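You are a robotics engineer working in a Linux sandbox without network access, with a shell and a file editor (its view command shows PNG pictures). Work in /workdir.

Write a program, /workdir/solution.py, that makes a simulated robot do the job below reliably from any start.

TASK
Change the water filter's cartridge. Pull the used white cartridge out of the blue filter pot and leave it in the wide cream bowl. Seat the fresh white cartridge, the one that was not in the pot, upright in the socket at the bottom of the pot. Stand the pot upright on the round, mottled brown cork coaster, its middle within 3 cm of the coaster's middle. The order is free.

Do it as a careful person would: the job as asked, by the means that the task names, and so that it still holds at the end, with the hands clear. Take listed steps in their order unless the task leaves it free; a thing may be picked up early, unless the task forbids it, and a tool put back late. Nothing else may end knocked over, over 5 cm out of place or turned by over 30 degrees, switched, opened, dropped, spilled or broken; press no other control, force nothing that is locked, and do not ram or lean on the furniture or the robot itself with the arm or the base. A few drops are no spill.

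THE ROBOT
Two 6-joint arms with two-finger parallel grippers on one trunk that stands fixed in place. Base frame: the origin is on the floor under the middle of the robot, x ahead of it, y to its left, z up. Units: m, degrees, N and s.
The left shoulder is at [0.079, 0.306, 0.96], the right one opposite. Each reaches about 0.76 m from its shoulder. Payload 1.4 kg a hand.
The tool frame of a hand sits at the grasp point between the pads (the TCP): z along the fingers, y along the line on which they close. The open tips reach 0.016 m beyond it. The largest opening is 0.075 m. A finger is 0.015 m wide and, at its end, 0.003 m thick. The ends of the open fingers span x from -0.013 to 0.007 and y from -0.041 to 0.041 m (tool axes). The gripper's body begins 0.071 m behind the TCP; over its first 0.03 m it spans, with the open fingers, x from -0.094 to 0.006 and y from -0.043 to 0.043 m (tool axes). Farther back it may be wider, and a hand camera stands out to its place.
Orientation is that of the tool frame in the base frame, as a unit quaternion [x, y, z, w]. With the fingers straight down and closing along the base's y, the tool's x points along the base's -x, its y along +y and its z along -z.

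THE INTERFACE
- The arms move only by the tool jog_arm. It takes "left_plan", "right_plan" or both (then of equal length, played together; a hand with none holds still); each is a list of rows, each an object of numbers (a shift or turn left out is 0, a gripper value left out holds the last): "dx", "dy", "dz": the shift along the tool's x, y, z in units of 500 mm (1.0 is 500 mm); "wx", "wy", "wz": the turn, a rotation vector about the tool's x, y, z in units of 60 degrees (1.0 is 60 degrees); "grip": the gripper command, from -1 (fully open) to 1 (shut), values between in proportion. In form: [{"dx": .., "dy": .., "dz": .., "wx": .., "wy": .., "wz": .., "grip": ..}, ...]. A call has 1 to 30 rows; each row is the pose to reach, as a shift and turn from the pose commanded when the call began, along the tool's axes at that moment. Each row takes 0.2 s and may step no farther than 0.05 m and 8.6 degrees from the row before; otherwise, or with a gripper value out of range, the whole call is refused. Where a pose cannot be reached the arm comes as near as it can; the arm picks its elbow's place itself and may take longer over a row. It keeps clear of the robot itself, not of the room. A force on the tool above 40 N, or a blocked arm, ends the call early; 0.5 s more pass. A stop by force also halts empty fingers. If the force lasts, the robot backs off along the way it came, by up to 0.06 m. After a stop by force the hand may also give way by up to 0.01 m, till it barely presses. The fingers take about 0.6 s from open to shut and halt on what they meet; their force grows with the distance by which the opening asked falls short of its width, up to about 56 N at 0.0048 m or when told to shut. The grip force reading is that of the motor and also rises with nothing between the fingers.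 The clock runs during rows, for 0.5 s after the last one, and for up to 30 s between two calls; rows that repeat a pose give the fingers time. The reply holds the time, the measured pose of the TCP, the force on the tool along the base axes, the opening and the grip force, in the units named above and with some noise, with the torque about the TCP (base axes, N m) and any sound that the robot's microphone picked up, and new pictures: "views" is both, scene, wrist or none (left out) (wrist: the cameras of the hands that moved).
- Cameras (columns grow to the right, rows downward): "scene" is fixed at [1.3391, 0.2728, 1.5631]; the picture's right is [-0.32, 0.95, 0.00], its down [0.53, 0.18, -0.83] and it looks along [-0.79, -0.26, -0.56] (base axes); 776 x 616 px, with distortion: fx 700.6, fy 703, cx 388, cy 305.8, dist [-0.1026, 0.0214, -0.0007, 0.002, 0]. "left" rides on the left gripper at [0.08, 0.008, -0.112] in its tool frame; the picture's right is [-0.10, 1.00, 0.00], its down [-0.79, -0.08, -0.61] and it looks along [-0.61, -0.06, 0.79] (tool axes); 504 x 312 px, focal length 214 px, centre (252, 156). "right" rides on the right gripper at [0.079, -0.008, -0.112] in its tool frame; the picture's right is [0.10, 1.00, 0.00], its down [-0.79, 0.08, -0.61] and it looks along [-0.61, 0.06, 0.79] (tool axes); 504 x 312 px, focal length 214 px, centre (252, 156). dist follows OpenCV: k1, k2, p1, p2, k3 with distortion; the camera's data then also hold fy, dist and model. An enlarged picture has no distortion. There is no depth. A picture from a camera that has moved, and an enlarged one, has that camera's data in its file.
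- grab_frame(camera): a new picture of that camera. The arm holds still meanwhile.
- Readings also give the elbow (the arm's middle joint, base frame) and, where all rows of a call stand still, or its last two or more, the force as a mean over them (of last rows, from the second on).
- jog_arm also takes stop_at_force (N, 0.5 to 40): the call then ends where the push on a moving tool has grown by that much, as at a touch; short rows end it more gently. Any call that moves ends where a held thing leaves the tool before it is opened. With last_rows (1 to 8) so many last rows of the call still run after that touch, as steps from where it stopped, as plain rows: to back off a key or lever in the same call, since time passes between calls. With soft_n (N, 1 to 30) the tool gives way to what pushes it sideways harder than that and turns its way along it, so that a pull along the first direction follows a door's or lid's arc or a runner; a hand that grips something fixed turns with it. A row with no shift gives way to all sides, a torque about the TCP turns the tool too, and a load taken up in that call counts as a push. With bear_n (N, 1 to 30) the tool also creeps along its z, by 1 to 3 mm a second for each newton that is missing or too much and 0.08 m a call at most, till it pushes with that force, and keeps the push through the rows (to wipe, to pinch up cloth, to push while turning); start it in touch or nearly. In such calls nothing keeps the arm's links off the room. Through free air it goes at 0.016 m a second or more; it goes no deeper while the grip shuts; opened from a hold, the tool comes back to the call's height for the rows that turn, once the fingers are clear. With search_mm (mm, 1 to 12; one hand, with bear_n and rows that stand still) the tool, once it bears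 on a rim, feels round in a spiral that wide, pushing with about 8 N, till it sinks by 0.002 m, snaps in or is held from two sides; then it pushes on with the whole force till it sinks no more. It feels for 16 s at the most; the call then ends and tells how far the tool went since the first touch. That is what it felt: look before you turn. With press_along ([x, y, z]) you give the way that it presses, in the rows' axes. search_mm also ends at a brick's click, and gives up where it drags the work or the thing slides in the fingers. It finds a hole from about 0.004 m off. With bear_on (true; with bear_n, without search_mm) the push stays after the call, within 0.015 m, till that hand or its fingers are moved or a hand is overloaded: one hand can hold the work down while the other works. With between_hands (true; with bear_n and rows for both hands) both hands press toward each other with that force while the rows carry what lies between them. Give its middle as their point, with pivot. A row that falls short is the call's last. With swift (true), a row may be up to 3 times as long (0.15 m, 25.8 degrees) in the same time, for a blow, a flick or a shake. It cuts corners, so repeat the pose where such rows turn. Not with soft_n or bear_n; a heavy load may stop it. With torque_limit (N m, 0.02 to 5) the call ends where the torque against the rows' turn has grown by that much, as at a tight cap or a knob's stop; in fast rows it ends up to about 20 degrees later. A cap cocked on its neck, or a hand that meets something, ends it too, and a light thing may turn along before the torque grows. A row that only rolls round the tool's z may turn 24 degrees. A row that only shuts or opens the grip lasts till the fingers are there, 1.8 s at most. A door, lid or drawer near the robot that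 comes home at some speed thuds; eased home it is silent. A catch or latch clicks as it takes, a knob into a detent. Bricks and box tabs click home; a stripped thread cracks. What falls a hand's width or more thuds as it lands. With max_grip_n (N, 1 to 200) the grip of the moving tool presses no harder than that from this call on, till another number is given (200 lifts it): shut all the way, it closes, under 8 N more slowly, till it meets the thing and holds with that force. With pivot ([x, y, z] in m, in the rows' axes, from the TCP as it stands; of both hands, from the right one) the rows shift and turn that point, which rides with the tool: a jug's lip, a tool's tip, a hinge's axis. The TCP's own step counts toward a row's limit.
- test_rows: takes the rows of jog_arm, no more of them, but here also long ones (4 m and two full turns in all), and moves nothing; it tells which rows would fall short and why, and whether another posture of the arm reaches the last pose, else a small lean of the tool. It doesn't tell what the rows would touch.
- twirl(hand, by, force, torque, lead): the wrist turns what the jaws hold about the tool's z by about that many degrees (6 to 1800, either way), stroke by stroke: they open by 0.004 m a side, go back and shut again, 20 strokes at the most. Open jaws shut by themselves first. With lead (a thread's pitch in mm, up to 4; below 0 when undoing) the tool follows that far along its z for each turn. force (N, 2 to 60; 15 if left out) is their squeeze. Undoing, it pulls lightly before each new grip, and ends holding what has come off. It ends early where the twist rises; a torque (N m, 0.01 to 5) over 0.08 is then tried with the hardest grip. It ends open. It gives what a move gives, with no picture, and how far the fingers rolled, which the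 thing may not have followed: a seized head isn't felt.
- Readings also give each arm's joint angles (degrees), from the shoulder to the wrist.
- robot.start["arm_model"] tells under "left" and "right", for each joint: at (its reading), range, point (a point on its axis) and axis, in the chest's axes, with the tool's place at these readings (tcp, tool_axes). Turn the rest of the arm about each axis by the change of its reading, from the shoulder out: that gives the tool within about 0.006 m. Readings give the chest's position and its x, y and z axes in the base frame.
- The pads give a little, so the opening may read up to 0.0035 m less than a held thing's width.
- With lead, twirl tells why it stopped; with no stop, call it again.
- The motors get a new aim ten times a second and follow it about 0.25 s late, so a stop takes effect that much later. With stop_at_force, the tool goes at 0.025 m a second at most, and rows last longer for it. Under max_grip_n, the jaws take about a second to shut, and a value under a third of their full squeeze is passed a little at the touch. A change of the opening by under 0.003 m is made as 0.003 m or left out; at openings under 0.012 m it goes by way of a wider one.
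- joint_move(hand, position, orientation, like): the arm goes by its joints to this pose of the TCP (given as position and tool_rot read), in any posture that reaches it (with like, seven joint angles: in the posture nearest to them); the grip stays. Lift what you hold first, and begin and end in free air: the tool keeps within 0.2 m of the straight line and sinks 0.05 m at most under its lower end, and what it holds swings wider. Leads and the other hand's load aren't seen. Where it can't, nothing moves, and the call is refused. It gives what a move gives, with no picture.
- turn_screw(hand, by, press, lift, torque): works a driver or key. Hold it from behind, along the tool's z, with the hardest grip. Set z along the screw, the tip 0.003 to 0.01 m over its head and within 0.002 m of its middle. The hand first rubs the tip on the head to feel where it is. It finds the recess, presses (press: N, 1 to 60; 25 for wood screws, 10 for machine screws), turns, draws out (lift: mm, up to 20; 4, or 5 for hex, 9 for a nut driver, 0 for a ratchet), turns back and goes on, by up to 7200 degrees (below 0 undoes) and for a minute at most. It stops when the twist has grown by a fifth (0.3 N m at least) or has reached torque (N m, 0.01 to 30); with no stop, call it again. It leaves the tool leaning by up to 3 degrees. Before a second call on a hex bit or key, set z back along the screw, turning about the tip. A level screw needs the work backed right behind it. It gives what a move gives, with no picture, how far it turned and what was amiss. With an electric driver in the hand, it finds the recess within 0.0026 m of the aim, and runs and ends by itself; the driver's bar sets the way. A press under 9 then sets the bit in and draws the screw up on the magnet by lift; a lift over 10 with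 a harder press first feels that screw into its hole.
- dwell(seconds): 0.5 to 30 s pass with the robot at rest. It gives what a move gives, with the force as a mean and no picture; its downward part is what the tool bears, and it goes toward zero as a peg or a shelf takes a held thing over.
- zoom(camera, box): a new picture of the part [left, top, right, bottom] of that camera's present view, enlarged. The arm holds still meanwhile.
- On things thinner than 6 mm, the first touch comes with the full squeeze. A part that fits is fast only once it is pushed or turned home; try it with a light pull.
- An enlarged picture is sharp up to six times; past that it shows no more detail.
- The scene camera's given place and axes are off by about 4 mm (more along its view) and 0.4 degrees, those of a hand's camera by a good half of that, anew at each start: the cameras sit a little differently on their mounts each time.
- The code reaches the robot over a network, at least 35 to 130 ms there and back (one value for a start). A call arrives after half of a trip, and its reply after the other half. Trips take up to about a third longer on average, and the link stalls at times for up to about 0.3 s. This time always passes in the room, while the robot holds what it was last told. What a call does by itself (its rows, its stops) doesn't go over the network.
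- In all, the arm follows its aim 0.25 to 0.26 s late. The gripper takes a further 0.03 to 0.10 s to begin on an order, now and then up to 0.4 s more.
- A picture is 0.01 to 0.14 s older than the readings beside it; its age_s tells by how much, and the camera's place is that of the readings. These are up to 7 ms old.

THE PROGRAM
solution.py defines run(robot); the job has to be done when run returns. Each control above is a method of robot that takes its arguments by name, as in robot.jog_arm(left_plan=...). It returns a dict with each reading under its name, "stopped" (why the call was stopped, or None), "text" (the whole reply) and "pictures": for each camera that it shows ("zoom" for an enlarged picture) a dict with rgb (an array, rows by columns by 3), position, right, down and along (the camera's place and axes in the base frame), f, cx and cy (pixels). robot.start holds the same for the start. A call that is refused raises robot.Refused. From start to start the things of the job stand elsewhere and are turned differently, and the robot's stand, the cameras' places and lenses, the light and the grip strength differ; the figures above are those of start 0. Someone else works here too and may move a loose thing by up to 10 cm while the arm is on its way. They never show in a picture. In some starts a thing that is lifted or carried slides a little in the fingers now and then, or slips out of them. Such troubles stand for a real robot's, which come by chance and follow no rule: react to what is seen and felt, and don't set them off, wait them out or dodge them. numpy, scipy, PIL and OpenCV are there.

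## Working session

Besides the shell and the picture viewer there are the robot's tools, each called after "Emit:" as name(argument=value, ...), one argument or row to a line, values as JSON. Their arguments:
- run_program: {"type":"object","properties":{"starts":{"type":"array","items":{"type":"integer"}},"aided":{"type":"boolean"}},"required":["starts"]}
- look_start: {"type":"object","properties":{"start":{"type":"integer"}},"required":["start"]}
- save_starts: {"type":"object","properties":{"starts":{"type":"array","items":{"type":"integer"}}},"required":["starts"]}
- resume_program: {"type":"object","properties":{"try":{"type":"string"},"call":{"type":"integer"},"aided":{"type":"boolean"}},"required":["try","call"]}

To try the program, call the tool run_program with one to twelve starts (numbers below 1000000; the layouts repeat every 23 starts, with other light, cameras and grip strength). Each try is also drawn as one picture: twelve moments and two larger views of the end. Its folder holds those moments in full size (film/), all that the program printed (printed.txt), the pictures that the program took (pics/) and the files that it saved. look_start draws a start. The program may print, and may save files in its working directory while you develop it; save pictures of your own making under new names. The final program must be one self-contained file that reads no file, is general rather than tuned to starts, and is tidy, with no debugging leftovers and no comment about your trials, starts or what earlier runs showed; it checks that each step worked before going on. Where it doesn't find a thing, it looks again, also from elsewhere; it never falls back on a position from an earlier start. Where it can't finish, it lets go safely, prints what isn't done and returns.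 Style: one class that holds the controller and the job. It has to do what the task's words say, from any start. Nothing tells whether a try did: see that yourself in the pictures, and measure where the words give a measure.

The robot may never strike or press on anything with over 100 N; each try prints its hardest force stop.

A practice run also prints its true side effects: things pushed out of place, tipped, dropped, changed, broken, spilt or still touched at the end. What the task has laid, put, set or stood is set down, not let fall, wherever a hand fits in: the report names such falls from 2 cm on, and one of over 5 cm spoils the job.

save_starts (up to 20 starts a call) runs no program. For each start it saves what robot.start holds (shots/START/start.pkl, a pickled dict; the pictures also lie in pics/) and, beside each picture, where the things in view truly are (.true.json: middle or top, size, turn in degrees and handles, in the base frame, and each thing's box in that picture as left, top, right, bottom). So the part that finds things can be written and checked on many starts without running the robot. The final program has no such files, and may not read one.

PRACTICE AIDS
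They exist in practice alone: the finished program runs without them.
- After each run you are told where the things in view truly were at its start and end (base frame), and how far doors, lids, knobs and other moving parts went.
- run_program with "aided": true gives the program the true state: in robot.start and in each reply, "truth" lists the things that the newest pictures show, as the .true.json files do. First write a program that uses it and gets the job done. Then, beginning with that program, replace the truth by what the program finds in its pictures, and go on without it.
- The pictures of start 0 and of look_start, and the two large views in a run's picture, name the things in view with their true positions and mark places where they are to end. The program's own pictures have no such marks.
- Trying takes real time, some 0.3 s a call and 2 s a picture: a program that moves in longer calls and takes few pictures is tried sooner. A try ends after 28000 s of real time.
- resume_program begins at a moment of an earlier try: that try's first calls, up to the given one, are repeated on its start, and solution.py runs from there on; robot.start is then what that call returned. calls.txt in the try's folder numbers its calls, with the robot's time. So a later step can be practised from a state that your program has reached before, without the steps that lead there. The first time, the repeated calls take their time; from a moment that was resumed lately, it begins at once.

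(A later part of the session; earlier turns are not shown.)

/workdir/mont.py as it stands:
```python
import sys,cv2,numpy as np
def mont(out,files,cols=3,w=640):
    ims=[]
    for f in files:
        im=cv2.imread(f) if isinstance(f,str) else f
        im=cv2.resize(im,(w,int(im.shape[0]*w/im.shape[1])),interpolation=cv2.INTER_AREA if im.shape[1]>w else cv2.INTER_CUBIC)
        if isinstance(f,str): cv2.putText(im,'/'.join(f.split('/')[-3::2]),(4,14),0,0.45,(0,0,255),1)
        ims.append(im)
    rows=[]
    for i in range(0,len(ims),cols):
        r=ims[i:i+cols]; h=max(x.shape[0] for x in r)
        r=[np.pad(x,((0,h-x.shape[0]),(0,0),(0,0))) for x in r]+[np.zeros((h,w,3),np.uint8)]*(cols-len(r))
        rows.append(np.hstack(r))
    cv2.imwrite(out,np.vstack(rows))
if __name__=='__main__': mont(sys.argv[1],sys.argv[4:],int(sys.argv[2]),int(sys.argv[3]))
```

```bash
        above = plan.foot + 0.016 * UP
        self.travel(hand, tool_for(self.held.load, above, plan.azimuth, plan.lean), 0.018, name == "pot")
        self.sight_load(hand)
        plan = self.plan_stand(hand, name, self.held.load, foot)
        self.lower(hand, tool_for(self.held.load, plan.foot, plan.azimuth, plan.lean))
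        self.release(hand)
        self.place(name, body(SHAPES[name], np.r_[self.things[name].foot[:2], foot[2]]))

    def lift(self, hand):
        """Raise the load off the counter, or out of the pot, and see how it hangs."""
        name = self.held.name
        if name != "pot" and self.in_pot(name):
            pot = self.things["pot"]
            azimuth = self.plan_socket(hand, name, self.held.load).azimuth
            self.shift(hand, 0.04 * UP, 0.008)
            self.line(hand, tool_for(self.held.load, pot.foot + 0.085 * UP, azimuth), within=0.006)
            self.line(hand, self.over_pot(hand, azimuth), within=0.006)
        else:
            position, axes = self.pose(hand)
            inward = -heading(azimuth_of(self.arms[hand], position))
            ways = position + 0.022 * UP + np.outer([0.0, 0.01, 0.02], inward)
            k = np.argmin(self.reach_cost(hand, (ways, np.array([axes] * 3))) + [0, 0.1, 0.2])
            self.line(hand, (ways[k], axes), 0.008, 0.006)
        self.sight_load(hand)

    def over_pot(self, hand, azimuth):
        """The pose that holds a cartridge clear above the pot's middle, as upright as the arm allows."""
        lean = np.arange(0, 26, 5)
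        poses = tool_for(self.held.load, self.things["pot"].foot + 0.145 * UP, azimuth, lean)
        k = np.argmin(self.reach_cost(hand, poses) + lean / 25)
        return poses[0][k] - 0.04 * np.sin(np.radians(lean[k])) * -heading(azimuth), poses[1][k]

    def relay(self, name, purpose):
        """Stand a thing at a handier spot if it is awkward to take it straight to its end. Returns whether."""
        direct = self.plan_pick(name, purpose).cost
        spot = self.plan_relay(name, purpose, min(direct, UNFIT)) if direct > 1.2 else None
        if spot is None:
            return False
        hand = self.pick(name, self.standing_at(spot))
        self.lift(hand)
        self.stand(hand, spot)
        return True

    # ------------------------------------------------------------ the job

    def move_pot(self):
        def purpose(hand, name, load):
            return self.plan_stand(hand, name, load, self.things["coaster"].foot + COASTER.height * UP)

        if self.relay("pot", purpose):
            return
        hand = self.pick("pot", purpose)
        self.lift(hand)
        self.locate("coaster", self.picture("scene"))
        self.stand(hand, self.things["coaster"].foot + COASTER.height * UP)

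    def discard_used(self):
        hand = self.pick("used", self.plan_bowl)
        self.lift(hand)
        self.locate("bowl", self.picture("scene"))
        plan = self.plan_bowl(hand, "used", self.held.load)
        if plan.cost >= UNFIT:
            raise RuntimeError("the bowl is out of reach")
        self.travel(hand, tool_for(self.held.load, plan.foot + 0.03 * UP, plan.azimuth, plan.lean), 0.025)
        self.lower(hand, tool_for(self.held.load, plan.foot, plan.azimuth, plan.lean), 0.015)
        self.release(hand)

    def seat_fresh(self):
        if self.relay("fresh", self.plan_socket):
            return
        hand = self.pick("fresh", self.plan_socket)
        self.lift(hand)
        plan = self.plan_socket(hand, "fresh", self.held.load)
        self.travel(hand, self.over_pot(hand, plan.azimuth), 0.025)
        for height in (0.085, 0.055, None):
            view = self.sight(hand, "pot", 0.02, self.picture(hand))
            if view is None:
                raise RuntimeError("the pot is no longer where it was seen")
            if height:
                self.sight_load(hand, view, 0.006, 4.0)
                self.line(hand, tool_for(self.held.load, self.things["pot"].foot + height * UP, plan.azimuth), 0.01, 0.003)
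        foot = self.things["pot"].foot
        self.line(hand, tool_for(self.held.load, foot + (SOCKET_TOP + 0.006) * UP, plan.azimuth), 0.005, 0.002)
        short = self.lower(hand, tool_for(self.held.load, foot + SOCKET_FLOOR * UP, plan.azimuth))
        if short > 0.008:
            raise RuntimeError("the cartridge does not go into the socket")
        self.release(hand)

    def next_step(self):
        """The step that is due, or None when all is done."""
        if not self.on_coaster():
            on_coaster = body(POT, self.things["coaster"].foot + COASTER.height * UP)
            if self.in_pot("used"):
                later = self.cost_with("pot", on_coaster, lambda: self.plan_pick("used", self.plan_bowl))
                if self.plan_pick("used", self.plan_bowl).cost + 1 < later:
                    return self.discard_used
            return self.move_pot
        if not self.in_bowl("used"):
            return self.discard_used
        if not self.in_pot("fresh"):
            return self.seat_fresh
        return None

    def run(self):
        self.survey()
        self.firm_ground = [point[:2] for thing in self.things.values()
                            for point in thing.foot + circle(thing.shape.outer[1][0], 0.0)]
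        self.raise_hands()
        for _ in range(7):
            for hand in HANDS:
                self.park(hand)
            self.survey()
            step = self.next_step()
            if step is None:
                print("Done.")
                return
            step()


def run(robot):
    CartridgeChange(robot).run()
EOF
python3 - <<'EOF'
s=open('/workdir/src/c_arm.py').read()
s=s.replace('''def straight(start, end):''','''def tightness(room, ample):
    """A cost that grows from zero as room falls short of ample, and is UNFIT when there is none."""
    return np.clip(1 - room / ample, 0, 1) ** 2 + UNFIT * (room <= 0)


def straight(start, end):''')
open('/workdir/src/c_arm.py','w').write(s)
EOF
cat > t5.py <<'EOF'
from dev import *
import sys,time
def desc(c,pl):
    if pl.cost>=UNFIT: return 'UNFIT'
    p,R=pl.pose; az=azimuth_of(c.arms[pl.hand],p); zaz=np.degrees(np.arctan2(R[1,2],R[0,2]))
    return '%s %.2f r%.2f t%.0f sw%.0f ro%.0f'%(pl.hand[0],pl.cost,flat_distance(p,c.arms[pl.hand].base),angle_between(R[:,2],-UP),zaz-az,np.degrees(np.arcsin(R[2,1])))
for i in range(int(sys.argv[1]),int(sys.argv[2])):
    c=CartridgeChange(Record(start=start(i))); c.things=truth(i); t0=time.time()
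    c.firm_ground=[point[:2] for thing in c.things.values() for point in thing.foot + circle(thing.shape.outer[1][0], 0.0)]
    tgt=c.things['coaster'].foot+.006*UP
    o=f'{i:2d} pot '+desc(c,c.plan_pick('pot',c.standing_at(tgt)))
    o+=' | used now %.2f'%min(99,c.plan_pick('used',c.plan_bowl).cost)
    keep=c.things['pot']; c.place('pot',body(POT,tgt))
    pl=c.plan_pick('used',c.plan_bowl); o+=' later '+desc(c,pl)
    if pl.cost<UNFIT:
        b=c.plan_bowl(pl.hand,'used',c.as_gripped(c.things['used'],*pl.pose)); o+=' rho%.3f lean%d'%(flat_distance(b.foot,c.things['bowl'].foot),b.lean)
    c.things['used']=body(CARTRIDGE,c.things['bowl'].foot+.01*UP)
    pl=c.plan_pick('fresh',c.plan_socket); o+=' | fresh '+desc(c,pl)
    if pl.cost>1.2:
        sp=c.plan_relay('fresh',c.plan_socket,min(pl.cost,UNFIT))
        if sp is not None:
            o+=' via '+str(sp[:2].round(2))+desc(c,c.plan_pick('fresh',c.standing_at(sp))); c.things['fresh']=body(CARTRIDGE,sp); o+=' then '+desc(c,c.plan_pick('fresh',c.plan_socket))
    print(o,'%.0fs'%(time.time()-t0),flush=True)
EOF
export OMP_NUM_THREADS=1; (python3 t5.py 0 12 > tmp/o1 2>&1 & python3 t5.py 12 23 > tmp/o2 2>&1; wait); cat tmp/o1 tmp/o2
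```

```text
Traceback (most recent call last):
  File "/workdir/t5.py", line 1, in <module>
    from dev import *
  File "/workdir/dev.py", line 2, in <module>
    for _f in sorted(glob.glob('src/*.py')): exec(compile(open(_f).read(),_f,'exec'))
                                                  ~~~~~~~^^^^^^^^^^^^^^^^^^^^^^^^^^^
  File "src/f_plan.py", line 4
    def knob_grips(self, hand, name, thing):
IndentationError: unexpected indent
Traceback (most recent call last):
  File "/workdir/t5.py", line 1, in <module>
    from dev import *
  File "/workdir/dev.py", line 2, in <module>
    for _f in sorted(glob.glob('src/*.py')): exec(compile(open(_f).read(),_f,'exec'))
                                                  ~~~~~~~^^^^^^^^^^^^^^^^^^^^^^^^^^^
  File "src/f_plan.py", line 4
    def knob_grips(self, hand, name, thing):
IndentationError: unexpected indent
```

```bash
cd /workdir && ls && wc -l src/* && cat dev.py && cat t5.py
```

```text
base_exp.py
dev.py
kin.py
mont.py
pics
prof.py
runs
shots
solution.py
src
start0
t1.py
t2.py
t3.py
t4.py
t5.py
tmp
   47 src/a_head.py
  259 src/b_vision.py
  188 src/c_arm.py
   71 src/d_search.py
  339 src/e_control.py
  148 src/f_plan.py
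  202 src/g_job.py
 1254 total
import pickle,json,glob,copy
for _f in sorted(glob.glob('src/*.py')): exec(compile(open(_f).read(),_f,'exec'))
from mont import mont
def draw(view,things,others=(),scale=1,txt=''):
    im=cv2.resize(view.rgb[:,:,::-1].astype(np.uint8),None,fx=scale,fy=scale,interpolation=cv2.INTER_CUBIC)
    for t in things:
        P,N,C=outline(view,t,[o for o in others if o is not t],96)
        for u in project(view,P): cv2.circle(im,tuple(int(x) for x in ((u+.5)*scale-.5)*16),16,(0,0,255),-1,cv2.LINE_AA,4)
    cv2.putText(im,txt,(5,20),0,0.6,(0,255,0),2)
    return im
def tbody(t):
    sh={'w':POT,'s':BOWL,'c':COASTER,'f':CARTRIDGE}[t['name'][0]]
    return body(sh,[*t['centre'][:2],t['foot_top_z'][0]])

def truth(i):
    T={}
    for t in json.load(open(f'shots/{i}/pics/000_scene.true.json'))['things']:
        if 'centre' not in t or t['name'][0] not in 'wscf': continue
        n={'w':'pot','s':'bowl','c':'coaster','f':'fresh'}[t['name'][0]]
        T['used' if n=='fresh' and t['centre'][2]>0.97 else n]=tbody(t)
    return T
def start(i): return pickle.load(open(f'shots/{i}/start.pkl','rb'))
from dev import *
import sys,time
def desc(c,pl):
    if pl.cost>=UNFIT: return 'UNFIT'
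    p,R=pl.pose; az=azimuth_of(c.arms[pl.hand],p); zaz=np.degrees(np.arctan2(R[1,2],R[0,2]))
    return '%s %.2f r%.2f t%.0f sw%.0f ro%.0f'%(pl.hand[0],pl.cost,flat_distance(p,c.arms[pl.hand].base),angle_between(R[:,2],-UP),zaz-az,np.degrees(np.arcsin(R[2,1])))
for i in range(int(sys.argv[1]),int(sys.argv[2])):
    c=CartridgeChange(Record(start=start(i))); c.things=truth(i); t0=time.time()
    c.firm_ground=[point[:2] for thing in c.things.values() for point in thing.foot + circle(thing.shape.outer[1][0], 0.0)]
    tgt=c.things['coaster'].foot+.006*UP
    o=f'{i:2d} pot '+desc(c,c.plan_pick('pot',c.standing_at(tgt)))
    o+=' | used now %.2f'%min(99,c.plan_pick('used',c.plan_bowl).cost)
    keep=c.things['pot']; c.place('pot',body(POT,tgt))
    pl=c.plan_pick('used',c.plan_bowl); o+=' later '+desc(c,pl)
    if pl.cost<UNFIT:
        b=c.plan_bowl(pl.hand,'used',c.as_gripped(c.things['used'],*pl.pose)); o+=' rho%.3f lean%d'%(flat_distance(b.foot,c.things['bowl'].foot),b.lean)
    c.things['used']=body(CARTRIDGE,c.things['bowl'].foot+.01*UP)
    pl=c.plan_pick('fresh',c.plan_socket); o+=' | fresh '+desc(c,pl)
    if pl.cost>1.2:
        sp=c.plan_relay('fresh',c.plan_socket,min(pl.cost,UNFIT))
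        if sp is not None:
            o+=' via '+str(sp[:2].round(2))+desc(c,c.plan_pick('fresh',c.standing_at(sp))); c.things['fresh']=body(CARTRIDGE,sp); o+=' then '+desc(c,c.plan_pick('fresh',c.plan_socket))
    print(o,'%.0fs'%(time.time()-t0),flush=True)
```

```bash
cd /workdir && cat src/a_head.py src/b_vision.py
```

```text
"""Change the water filter's cartridge and stand the pot on the cork coaster.

All things are solids of revolution. They are found by fitting their outlines to the pictures:
roughly with the scene camera, then with the camera of the hand that is about to touch them.
Lengths are in metres; angles are in degrees unless they are joint angles (radians).
"""
import itertools
from types import SimpleNamespace as Record

import cv2
import numpy as np
from scipy.spatial.transform import Rotation

UP = np.array([0.0, 0.0, 1.0])
HANDS = ("left", "right")
COUNTER_Z = 0.914

# A shape has an outer and an inner profile (heights, radii) and the edges that it shows.
# A ring is (radius, height, arc, cue), a side (radius, height, radius, height, cue);
# the cue tells how the picture changes across that edge, going outward.
POT = Record(
    radius=0.070, height=0.124,
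    outer=([0.0, 0.012, 0.020, 0.124], [0.058, 0.0658, 0.0655, 0.0696]),
    inner=([0.018, 0.019, 0.124], [0.0, 0.061, 0.0657]),
    rings=[(0.0693, 0.1235, "far", "less blue"), (0.0657, 0.124, "all", "lighter"),
           (0.0658, 0.0115, "near", "less blue")],
    sides=[(0.0659, 0.030, 0.0695, 0.120, "less blue")])
CARTRIDGE = Record(
    radius=0.026, height=0.088,
    outer=([0.0, 0.060, 0.0601, 0.072, 0.077, 0.088], [0.020, 0.026, 0.006, 0.006, 0.009, 0.008]),
    inner=None,
    rings=[(0.0243, 0.060, "all", "lighter"), (0.020, 0.0, "near", "any"), (0.008, 0.088, "far", "any")],
    sides=[(0.020, 0.0, 0.026, 0.060, "any"), (0.009, 0.077, 0.008, 0.088, "any")])
BOWL = Record(
    radius=0.158, height=0.067,
    outer=([0.0, 0.015, 0.035, 0.055, 0.067], [0.075, 0.110, 0.140, 0.154, 0.156]),
    inner=([0.010, 0.0101, 0.020, 0.035, 0.050, 0.067], [0.0, 0.070, 0.105, 0.130, 0.143, 0.151]),
    rings=[(0.157, 0.0665, "far", "any"), (0.158, 0.063, "near", "less warm")], sides=[])
COASTER = Record(
    radius=0.048, height=0.006, outer=([0.0, 0.006], [0.048, 0.048]), inner=None,
    rings=[(0.048, 0.006, "far", "less warm"), (0.048, 0.0, "near", "less warm")], sides=[])

SOCKET_FLOOR, SOCKET_TOP = 0.020, 0.040    # above the pot's foot
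KNOB = 0.082                               # where the pads take a cartridge, above its foot
FULL_OPENING, KNOB_OPENING, RIM_OPENING = 0.075, 0.042, 0.036
UNFIT = 100.0                              # the cost of a pose that cannot be taken
SHAPES = {"pot": POT, "bowl": BOWL, "coaster": COASTER, "used": CARTRIDGE, "fresh": CARTRIDGE}


# ---------------------------------------------------------------- geometry

def unit(v):
    v = np.asarray(v, float)
    return v / np.maximum(np.linalg.norm(v, axis=-1, keepdims=True), 1e-12)


def turn(rotvec):
    return Rotation.from_rotvec(rotvec).as_matrix()


def rotvec(matrix):
    return Rotation.from_matrix(matrix).as_rotvec()


def nearest_rotation(matrix):
    u, _, vt = np.linalg.svd(matrix)
    return u @ vt


def angle_between(a, b):
    return float(np.degrees(np.arccos(np.clip(unit(a) @ unit(b), -1, 1))))


def turn_onto(a, b):
    """The smallest rotation that takes direction a to direction b."""
    return turn(unit(np.cross(a, b)) * np.radians(angle_between(a, b)))


def heading(azimuth):
    angle = np.radians(azimuth)
    return np.stack([np.cos(angle), np.sin(angle), 0 * angle], -1)


def flat_distance(a, b):
    return float(np.linalg.norm((np.asarray(a) - b)[:2]))


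def body(shape, foot, axis=UP):
    """A shape placed with the middle of its foot at a point and its axis along a direction."""
    return Record(shape=shape, foot=np.array(foot, float), axis=unit(axis))


def cylindrical(thing, points):
    """Distance from a thing's axis and height above its foot."""
    d = points - thing.foot
    height = d @ thing.axis
    return np.sqrt(np.maximum((d * d).sum(-1) - height ** 2, 0)), height


def inside(thing, points, shrink=0.0):
    radius, height = cylindrical(thing, points)
    shape = thing.shape
    solid = (height > shrink) & (height < shape.height - shrink)
    solid &= radius < np.interp(height, *shape.outer) - shrink
    if shape.inner:
        solid &= radius > np.interp(height, *shape.inner) - (height < shape.inner[0][0])
    return solid


# ---------------------------------------------------------------- pictures

def make_view(picture):
    axes = nearest_rotation(np.array([picture["right"], picture["down"], picture["along"]], float))
    rgb = np.asarray(picture["rgb"], np.float32)
    return Record(rgb=rgb, eye=np.array(picture["position"], float), axes=axes,
                  focal=np.array([picture["f"], picture.get("fy", picture["f"])]),
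                  centre=np.array([picture["cx"], picture["cy"]]) - 0.5,
                  dist=picture.get("dist"), size=np.array(rgb.shape[1::-1]), slopes={},
                  mask=np.zeros(rgb.shape[:2], np.float32))


def project(view, points):
    """Pixels of points; those behind or far beside the camera land outside the picture."""
    d = (np.asarray(points) - view.eye) @ view.axes.T
    x, y = (d[..., k] / np.maximum(d[..., 2], 1e-4) for k in (0, 1))
    if view.dist is not None:
        k1, k2, p1, p2, k3 = view.dist
        rr = np.minimum(x * x + y * y, 1.2)
        gain = 1 + rr * (k1 + rr * (k2 + rr * k3))
        x, y = (x * gain + 2 * p1 * x * y + p2 * (rr + 2 * x * x),
                y * gain + 2 * p2 * x * y + p1 * (rr + 2 * y * y))
    return np.stack([x, y], -1) * view.focal + view.centre


def pixels_per_metre(view, point):
    return view.focal[0] / max((point - view.eye) @ view.axes[2], 0.02)


def in_picture(view, pixels, margin=2):
    return ((pixels > margin) & (pixels < view.size - 1 - margin)).all(-1)


def sample(image, pixels):
    """Bilinear samples of an image, zero outside it."""
    flat = np.clip(pixels, -9, 9999).reshape(-1, 2).astype(np.float32)
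    grid = np.pad(flat, ((0, 512 - len(flat) % 512), (0, 0))).reshape(-1, 512, 2)
    values = cv2.remap(image, grid, None, cv2.INTER_LINEAR)
    return values.reshape(-1, *image.shape[2:])[:len(flat)].reshape(pixels.shape[:-1] + image.shape[2:])


def tones(view, blur):
    """Lightness, blueness and greenness on log scales, so that a colour cast only shifts them."""
    r, g, b = np.moveaxis(np.log(cv2.GaussianBlur(view.rgb, (0, 0), blur) + 14), -1, 0)
    return np.dstack([(r + g + b) / 3, b - r, g - (r + b) / 2])


def edge_strength(view, blur, pixels, normals, cues):
    """How plainly (0 to 1) the expected edge shows at pixels[i, ...] across normals[i]."""
    if blur not in view.slopes:
        image = tones(view, blur)
        gain = 2.5 * np.hypot(blur, 1.0) / 8
        view.slopes[blur] = [cv2.Sobel(image, -1, dx, 1 - dx, scale=gain) for dx in (1, 0)]
    gx, gy = (sample(g, pixels) for g in view.slopes[blur])
    nx, ny = (normals[:, k].reshape((-1,) + (1,) * (gx.ndim - 1)) for k in (0, 1))
    across, along = gx * nx + gy * ny, gy * nx - gx * ny
    strength = np.zeros(pixels.shape[:-1], np.float32)
    for cue in set(cues):
        pick = cues == cue
        if cue == "any":
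            step, skew = (np.linalg.norm(g[pick], axis=-1) for g in (across, along))
        else:
            channel, sign = {"lighter": (0, 1), "darker": (0, -1), "less blue": (1, -1), "less warm": (1, 1)}[cue]
            step, skew = np.maximum(sign * across[pick][..., channel], 0), along[pick][..., channel]
        strength[pick] = step / (step + 0.12) * step ** 2 / (step ** 2 + 2 * skew ** 2 + 1e-6)
    return strength


def outline(view, thing, others=(), count=48, whole=False):
    """Points on a thing's edges, their outward normals in the picture and their cues.

    Those that cannot be seen are left out; with whole, only those that the thing itself hides.
    """
    axis, shape = thing.axis, thing.shape
    distance, eye_height = cylindrical(thing, view.eye)
    front = unit(view.eye - thing.foot - eye_height * axis)
    side = np.cross(axis, front)
    points, tangents, inward, cues = [], [], [], []
    for radius, height, arc, cue in shape.rings:
        n = max(16, int(count * np.sqrt(radius / shape.radius)))
        angles = (np.arange(n) + 0.5) * 2 * np.pi / n
        nearness = np.cos(angles) - radius / max(distance, radius)
        if arc == "far" and eye_height < height:
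            nearness = -nearness
        if arc == "all" and eye_height < height + 0.08 * distance:
            continue
        angles = angles[{"all": nearness < 9, "far": nearness < 0, "near": nearness > 0}[arc]]
        out = np.outer(np.cos(angles), front) + np.outer(np.sin(angles), side)
        points.append(thing.foot + height * axis + radius * out)
        tangents.append(np.cross(axis, out))
        inward.append(-out)
        cues += [cue] * len(angles)
    for r0, h0, r1, h1, cue in shape.sides:
        cosine = (r0 + (r1 - r0) / (h1 - h0) * (eye_height - h0)) / max(distance, 1e-6)
        if abs(cosine) > 0.9:
            continue
        share = np.linspace(0.1, 0.9, max(3, int(count / 4 * (h1 - h0) / shape.height)))
        for sign in (-1, 1):
            out = cosine * front + sign * np.sqrt(1 - cosine ** 2) * side
            run = (h1 - h0) * axis + (r1 - r0) * out
            points.append(thing.foot + h0 * axis + r0 * out + np.outer(share, run))
            tangents.append(np.tile(unit(run), (len(share), 1)))
            inward.append(np.tile(-out, (len(share), 1)))
            cues += [cue] * len(share)
    if not points:
        return np.zeros((0, 3)), np.zeros((0, 2)), np.array(cues)
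    points, tangents, inward = (np.vstack(a) for a in (points, tangents, inward))
    pixels = project(view, points)
    normals = unit(project(view, points + 1e-4 * tangents) - pixels)[:, ::-1] * [1, -1]
    normals *= -np.sign(((project(view, points + 1e-4 * inward) - pixels) * normals).sum(-1))[:, None]
    seen = in_sight(view.eye, points, [thing]) if whole else visible(view, points, [thing, *others])
    return points[seen], normals[seen], np.array(cues)[seen]


def in_sight(eye, points, things):
    """Which points the things do not hide from an eye."""
    reach = np.minimum(np.linalg.norm(eye - points, axis=-1), 0.3)
    rays = points[:, None] + (unit(eye - points) * reach[:, None])[:, None] * np.linspace(0.01, 1, 120)[:, None]
    seen = np.ones(len(points), bool)
    for thing in things:
        seen &= ~inside(thing, rays, 0.0007).any(1)
    return seen


def visible(view, points, things):
    """Which points lie in the picture and are hidden neither by the things nor by the view's mask."""
    pixels = project(view, points)
    return in_picture(view, pixels) & (sample(view.mask, pixels) < 0.5) & in_sight(view.eye, points, things)


def middle(thing):
    return thing.foot + thing.axis * thing.shape.height / 2


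def slide_to_edges(view, thing, others, span):
    """Shift a thing across and along the line of sight, up to span, to where its outline fits best."""
    scale = pixels_per_metre(view, middle(thing))
    step = max(1.5, span * scale / 16)
    ticks = np.arange(-16, 17) * step
    ticks = ticks[np.abs(ticks) <= span * scale + 1]
    shifts = np.stack(np.meshgrid(ticks, ticks), -1).reshape(-1, 2)
    sight = middle(thing) - view.eye
    best = (-1.0, thing)
    for depth in (0.0, -0.4 * span, 0.4 * span):
        trial = body(thing.shape, thing.foot + depth * unit(sight), thing.axis)
        points, normals, cues = outline(view, trial, others)
        if len(points) < 8:
            continue
        pixels = project(view, points)[:, None] + shifts
        scores = edge_strength(view, round(0.7 * step, 0), pixels, normals, cues).mean(0)
        scores *= 1 - 0.1 * (shifts ** 2).sum(1) / (span * scale) ** 2
        k = np.argmax(scores)
        if scores[k] > best[0]:
            best = (scores[k], body(thing.shape, trial.foot + shifts[k] / scale @ view.axes[:2], thing.axis))
    return best[1]


def fit(view, guess, others=(), span=0.02, shift_spread=(0.02, 0.02, 0.02), lean_spread=5.0):
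    """Fit a thing's pose to the edges of a picture, near a guess that is trusted as the spreads say.

    The result also tells the share of its outline that the picture bears out (support)
    and the number of outline points in view (count).
    """
    thing = slide_to_edges(view, guess, others, span) if span else guess
    scale = pixels_per_metre(view, middle(thing))
    prior = 1 / np.r_[shift_spread, [np.radians(lean_spread)] * 3] ** 2
    fine = max(0.35, 0.0002 * scale)
    support, count = 0.0, 0
    for width in (0.006, 0.004, 0.003, 0.002, 0.0015, 0.0015):
        width = max(2.5, width * scale * max(1.0, thing.shape.radius / 0.06))
        points, normals, cues = outline(view, thing, others, 96)
        count = len(points)
        if count < 12:
            support = 0.0
            break
        pixels = project(view, points)
        offsets = np.linspace(-width, width, 41)
        strength = edge_strength(view, max(0.7, round(width / 6)),
                                 pixels[:, None] + offsets[:, None] * normals[:, None], normals, cues)
        peak = np.argmax(strength * (1 - 0.3 * (offsets / width) ** 2), axis=1)
        top = strength[np.arange(count), peak]
        crest = np.maximum(strength - 0.85 * top[:, None], 0) * (np.abs(np.arange(41) - peak[:, None]) < 9) + 1e-9
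        found = (crest * offsets).sum(1) / crest.sum(1)
        weight = np.clip((top - 0.08) / 0.3, 0, 1)
        shifting = np.stack([((project(view, points + 1e-4 * e) - pixels) * normals).sum(1) / 1e-4
                             for e in np.eye(3)], 1)
        slope = np.hstack([shifting, np.cross(points - middle(thing), shifting)])
        so_far = np.r_[middle(thing) - middle(guess), np.cross(guess.axis, thing.axis)]
        change = np.zeros(6)
        for tolerance in (width, width / 2, width / 4, width / 4):
            w = weight / (1 + ((found - slope @ change) / tolerance) ** 2) ** 2 / (4 * fine) ** 2
            change = np.linalg.solve(slope.T @ (slope * w[:, None]) + np.diag(prior),
                                     slope.T @ (w * found) - prior * so_far)
        axis = turn(change[3:]) @ thing.axis
        thing = body(thing.shape, middle(thing) + change[:3] - axis * thing.shape.height / 2, axis)
        support = float(np.mean((top > 0.15) & (np.abs(found - slope @ change) < width / 2.5)))
    return Record(**vars(body(thing.shape, thing.foot, thing.axis)), support=support, count=count)
```

```bash
cd /workdir && cat src/c_arm.py src/d_search.py
```

```text
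# ---------------------------------------------------------------- arms

def make_arm(model, chest, camera, tool_position, tool_axes):
    """Link lengths, joint limits and the camera's housing of one arm.

    Its joint angles are: azimuth, rise of the upper arm, bend of the elbow, bend of the wrist,
    sideways swing of the hand and roll.
    """
    base, shoulder, _, elbow, wrist, swing, roll = np.array(model["point"]) + chest
    axes = nearest_rotation(np.array(model["tool_axes"]).T)
    tcp = np.array(model["tcp"]) + chest
    hinge = roll + axes[:, 2] * ((swing - roll) @ axes[:, 2])
    corners = np.array(list(itertools.product((-0.011, 0.011), (-0.011, 0.011), (-0.024, -0.002))))
    arm = Record(base=np.r_[base[:2], shoulder[2]], offset=flat_distance(shoulder, base),
                 upper=np.linalg.norm(elbow - shoulder), fore=np.linalg.norm(wrist - elbow),
                 link=np.linalg.norm(hinge - wrist), hinge=axes.T @ (hinge - tcp),
                 camera=(camera.eye + corners @ camera.axes - tool_position) @ tool_axes)
    joints, _ = solve_joints(arm, tcp, axes)
    travel = np.radians(np.delete(np.array(model["range"]) - np.array(model["at"])[:, None], 2, axis=0))
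    out = heading(np.degrees(joints[0]))
    senses = np.sign([model["axis"][0][2], -1, 1, 1, np.dot(model["axis"][5], out), model["axis"][6] @ axes[:, 2]])
    arm.limits = np.sort(joints[:, None] + senses[:, None] * travel, axis=1)
    return arm


def solve_joints(arm, position, axes):
    """Joint angles for tool poses, and how much farther the arm could stretch."""
    hinge = position + axes @ arm.hinge - arm.base
    azimuth = np.arctan2(hinge[..., 1], hinge[..., 0])
    out = heading(np.degrees(azimuth))
    x, z = axes[..., 0], axes[..., 2]
    pitch = np.arctan2(z[..., 2], (z * out).sum(-1))
    swing = np.arcsin(np.clip((z * np.cross(UP, out)).sum(-1), -1, 1))
    far = (hinge * out).sum(-1) - arm.offset - arm.link * np.cos(pitch)
    high = hinge[..., 2] - arm.link * np.sin(pitch)
    stretch = np.hypot(far, high)
    bend = np.arccos(np.clip((stretch ** 2 - arm.upper ** 2 - arm.fore ** 2) / (2 * arm.upper * arm.fore), -1, 1))
    rise = np.arctan2(high, far) + np.arctan2(arm.fore * np.sin(bend), arm.upper + arm.fore * np.cos(bend))
    level_x = np.sin(pitch)[..., None] * out - np.cos(pitch)[..., None] * UP
    roll = np.arctan2((x * np.cross(z, level_x)).sum(-1), (x * level_x).sum(-1))
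    return np.stack([azimuth, rise, bend, rise - bend - pitch, swing, roll], -1), arm.upper + arm.fore - stretch


def solve_pose(arm, joints):
    """The tool's position and axes for joint angles, and the shoulder, elbow, wrist and hinge."""
    azimuth, rise, bend, wrist, swing, roll = (joints[..., k, None] for k in range(6))
    out = heading(np.degrees(azimuth[..., 0]))
    pitch = rise - bend - wrist
    points = [arm.base + arm.offset * out]
    for length, angle in ((arm.upper, rise), (arm.fore, rise - bend), (arm.link, pitch)):
        points.append(points[-1] + length * (np.cos(angle) * out + np.sin(angle) * UP))
    z = np.cos(swing) * (np.cos(pitch) * out + np.sin(pitch) * UP) + np.sin(swing) * np.cross(UP, out)
    level_x = np.sin(pitch) * out - np.cos(pitch) * UP
    x = np.cos(roll) * level_x + np.sin(roll) * np.cross(z, level_x)
    axes = np.stack([x, np.cross(z, x), z], -1)
    return points[-1] - axes @ arm.hinge, axes, np.stack(points, -2)


def azimuth_of(arm, point):
    d = np.asarray(point) - arm.base
    return np.degrees(np.arctan2(d[..., 1], d[..., 0]))


def tool_axes(azimuth, tilt, roll=0.0):
    """Tool axes with the fingers tilted from straight down toward an azimuth, then rolled."""
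    angles = np.stack(np.broadcast_arrays(azimuth, 180.0 - np.asarray(tilt), roll), -1)
    return Rotation.from_euler("ZYZ", angles, degrees=True).as_matrix()


def upright_frame(azimuth, lean=0.0):
    """Forward, left and up axes at an azimuth, leaning so that the foot swings forward."""
    angles = np.stack(np.broadcast_arrays(azimuth, -np.asarray(lean)), -1)
    return Rotation.from_euler("ZY", angles, degrees=True).as_matrix()


def moved(thing, position, axes):
    """A thing given in a tool's frame, in the base frame."""
    return body(thing.shape, position + axes @ thing.foot, axes @ thing.axis)


def in_tool_frame(thing, position, axes):
    return body(thing.shape, (thing.foot - position) @ axes, thing.axis @ axes)


def tool_for(load, foot, azimuth, lean=0.0):
    """Tool poses that put a load's foot at a point, upright but for a lean, with the fingers at an azimuth."""
    left = unit([0, 1, 0] - load.axis[1] * load.axis)
    axes = upright_frame(azimuth, lean) @ np.array([np.cross(left, load.axis), left, load.axis])
    return foot - axes @ load.foot, axes


def grid(*values):
    """All combinations of the values, as one flat array for each argument."""
    return [a.ravel() for a in np.meshgrid(*values, indexing="ij")]


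def tightness(room, ample):
    """A cost that grows from zero as room falls short of ample, and is UNFIT when there is none."""
    return np.clip(1 - room / ample, 0, 1) ** 2 + UNFIT * (room <= 0)


def straight(start, end):
    """Tool poses, close together, along a straight line."""
    shift, twist = end[0] - start[0], rotvec(end[1] @ start[1].T)
    count = int(max(np.linalg.norm(shift) / 0.008, np.linalg.norm(twist) / 0.03)) + 2
    share = np.linspace(0, 1, count)[:, None]
    return start[0] + share * shift, turn(share * twist) @ start[1]


def joined(paths):
    return tuple(np.concatenate(part) for part in zip(*paths))


def paced(path, step):
    """Poses along a path, one for each row: at most step apart, and closer at both ends."""
    positions, axes = path
    twists = rotvec(axes[1:] @ np.swapaxes(axes[:-1], 1, 2))
    rows = np.maximum(np.linalg.norm(np.diff(positions, axis=0), axis=1) / step,
                      np.linalg.norm(twists, axis=1) / min(0.11, 4 * step))
    done = np.r_[0, np.cumsum(rows + 1e-9)]
    count = int(np.ceil(done[-1])) + 2 * (done[-1] > 2)
    speed = np.minimum(1, np.minimum(np.arange(1, count + 1), np.arange(count, 0, -1)) / 3)
    index = np.interp(np.cumsum(speed) / speed.sum() * done[-1], done, np.arange(len(done)))
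    k = np.minimum(index.astype(int), len(twists) - 1)
    share = (index - k)[:, None]
    return positions[k] + share * (positions[k + 1] - positions[k]), turn(share * twists[k]) @ axes[k]


def hand_balls(arm, opening):
    """Balls (x, y, z, radius in the tool frame) that cover the hand; the first four are the fingers' ends."""
    half = opening / 2
    balls = [(x, sign * (half + y), z, radius) for x, y, z, radius in
             ((-0.002, 0.002, 0.008, 0.008), (-0.006, 0.005, -0.010, 0.011), (-0.009, 0.009, -0.030, 0.014),
              (-0.010, 0.014, -0.055, 0.016), (-0.040, 0.012, -0.055, 0.016)) for sign in (-1, 1)]
    balls += [(x, y, -0.087, 0.019) for x in (-0.013, -0.045, -0.078) for y in (-0.028, 0.0, 0.028)]
    balls += [(arm.hinge[0], 0.0, z, 0.033) for z in (-0.12, -0.15)]
    housing = arm.camera.mean(0)
    balls += [(*(housing + share * (np.array([-0.02, 0.0, -0.135]) - housing)), 0.007) for share in (0.25, 0.5, 0.75)]
    return np.array(balls + [(*corner, 0.001) for corner in arm.camera])


def arm_balls(arm, position, axes, opening):
    """Centres and radii of balls that cover the hand and the links at tool poses."""
    balls = hand_balls(arm, opening)
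    chain = solve_pose(arm, solve_joints(arm, position, axes)[0])[2]
    links = [chain[..., k, :] * (1 - share) + chain[..., k + 1, :] * share + (k == 1) * 0.015 * UP
             for k, n in enumerate((6, 7, 2)) for share in np.arange(1, n + 1) / n]
    centres = np.concatenate([position[..., None, :] + balls[:, :3] @ np.swapaxes(axes, -1, -2),
                              np.stack(links, -2)], -2)
    return centres, np.r_[balls[:, 3], np.full(len(links), 0.038)]


def gap(thing, points, hollow=False):
    """Distance of points from a thing, below zero inside it. A pot counts as filled unless hollow."""
    radius, height = cylindrical(thing, points)
    shape = thing.shape
    if shape is BOWL:
        depth = height - np.interp(radius, shape.inner[1][1:], shape.inner[0][1:])
        near_rim = np.hypot(radius - 0.154, height - 0.063) - 0.005
        return np.where(radius < 0.154, np.minimum(0.8 * depth, near_rim),
                        np.where(height < 0.063, radius - shape.radius, near_rim))
    beside, above = radius - shape.radius, np.abs(height - shape.height / 2) - shape.height / 2
    if hollow:
        beside = np.maximum(beside, np.interp(height, *shape.inner) - radius)
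    return np.where(np.maximum(beside, above) > 0, np.hypot(np.maximum(beside, 0), np.maximum(above, 0)),
                    np.maximum(beside, above))


def surface_points(thing):
    """Points round a thing at each height of its profile."""
    first = unit(np.cross(thing.axis, [0.3, 0.9, 0.1]))
    angles = np.linspace(0, 2 * np.pi, 12, endpoint=False)
    ring = np.outer(np.cos(angles), first) + np.outer(np.sin(angles), np.cross(thing.axis, first))
    return np.vstack([thing.foot + height * thing.axis + radius * ring for height, radius in zip(*thing.shape.outer)])


def paint_mask(view, centres=(), radii=(), things=()):
    """Mark the parts of a view that balls and things hide."""
    mask = view.mask
    for centre, radius in zip(centres, radii):
        if (centre - view.eye) @ view.axes[2] > 0.05:
            pixel = np.clip(project(view, centre), -9999, 9999)
            cv2.circle(mask, tuple(int(c) for c in pixel), int(radius * pixels_per_metre(view, centre)) + 1, 1.0, -1)
    for thing in things:
        corners = np.clip(project(view, surface_points(thing)), -9999, 9999).astype(np.int32)
        cv2.fillConvexPoly(mask, cv2.convexHull(corners), 1.0)


# ---------------------------------------------------------------- searching a whole picture

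def circle(radius, height, count=12):
    return radius * heading(np.arange(count) * 360 / count) + height * UP


def counter_tone(view, things):
    """The counter's lightness, blueness and greenness, taken from round things that stand on it."""
    points = np.vstack([thing.foot * [1, 1, 0] + circle(thing.shape.radius + 0.04, COUNTER_Z, 60) for thing in things])
    points = points[visible(view, points, things)]
    return np.median(sample(tones(view, 2.0), project(view, points)), axis=0) if len(points) else None


def colour_score(view, image, shape, feet, axis):
    """How well (0 to 1) the colours at each foot suit the shape; image holds tones less the counter's."""
    def seen(offsets):
        pixels = project(view, feet + offsets[:, None])
        weight = in_picture(view, pixels) * (1 - sample(view.mask, pixels))
        return sample(image, pixels), weight / (weight.sum(0) + 0.5)

    def mean(offsets):
        values, weight = seen(offsets)
        return (values * weight[..., None]).sum(0).T

    if shape is BOWL:
        values, weight = seen(np.vstack([circle(0.12, 0.04, 16), circle(0.06, 0.02, 8)]))
        cream = (np.abs(values[..., 0]) < 0.6) & (values[..., 1] < -0.03) & (values[..., 1] > -0.45)
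        return np.clip((weight * cream).sum(0) / 0.8, 0, 1)
    values, weight = seen(circle(shape.radius + 0.016 + 0.03 * (axis[2] < 0.9), 0.0, 16) * [1, 1, 0])
    bare = (weight * (np.abs(values[..., 1]) < 0.13) * (np.abs(values[..., 0]) < 0.55)).sum(0)
    on_counter = np.clip(bare / 0.6, 0, 1)
    if shape is COASTER:
        _, blue, _ = mean(np.vstack([circle(0.035, 0.006), circle(0.018, 0.006, 6)]))
        return on_counter * np.clip(-blue / 0.3, 0, 1)
    light, blue, _ = mean(np.outer([0.02, 0.03, 0.04], axis))
    white = np.clip(2 - np.abs(blue) / 0.15, 0, 1) * np.clip((light + 0.9) / 0.4, 0, 1)
    if axis[2] < 0.9:
        return on_counter * white
    mesh, blue, _ = mean(circle(0.016, 0.06))
    return on_counter * white * np.clip(-mesh / 0.3, 0, 1) * np.clip(2 - np.abs(blue) / 0.2, 0, 1)


def search(view, shape, tone=None, axis=UP, height=COUNTER_Z, area=((0.2, 1.1), (-0.8, 0.7)), keep=3):
    """The likeliest places of a shape within an area of the counter, as (score, thing), best first."""
    ticks = np.arange(-12, 13) * 0.004
    offsets = np.stack(np.meshgrid(ticks, ticks, [0.0]), -1).reshape(-1, 3)
    image = None if tone is None else tones(view, 1.0) - tone
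    feet, scores = [], []
    for x, y in itertools.product(*(np.arange(low + 0.05, high + 0.049, 0.1) for low, high in area)):
        thing = body(shape, [x, y, height], axis)
        if not in_picture(view, project(view, middle(thing)), -0.1 * pixels_per_metre(view, middle(thing))):
            continue
        points, normals, cues = outline(view, thing, count=32, whole=True)
        pixels = project(view, points[:, None] + offsets)
        open_view = in_picture(view, pixels) * (1 - sample(view.mask, pixels))
        score = (edge_strength(view, 1.5, pixels, normals, cues) * open_view).sum(0)
        score /= 0.7 * open_view.sum(0) + 0.3 * len(points)
        if image is not None:
            score *= colour_score(view, image, shape, thing.foot + offsets, axis)
        feet.append(thing.foot + offsets)
        scores.append(score)
    found = []
    if feet:
        feet, scores = np.vstack(feet), np.concatenate(scores)
        for _ in range(keep):
            k = np.argmax(scores)
            found.append((float(scores[k]), body(shape, feet[k], axis)))
            scores[np.linalg.norm(feet - feet[k], axis=1) < 0.04] = 0
    return found
```

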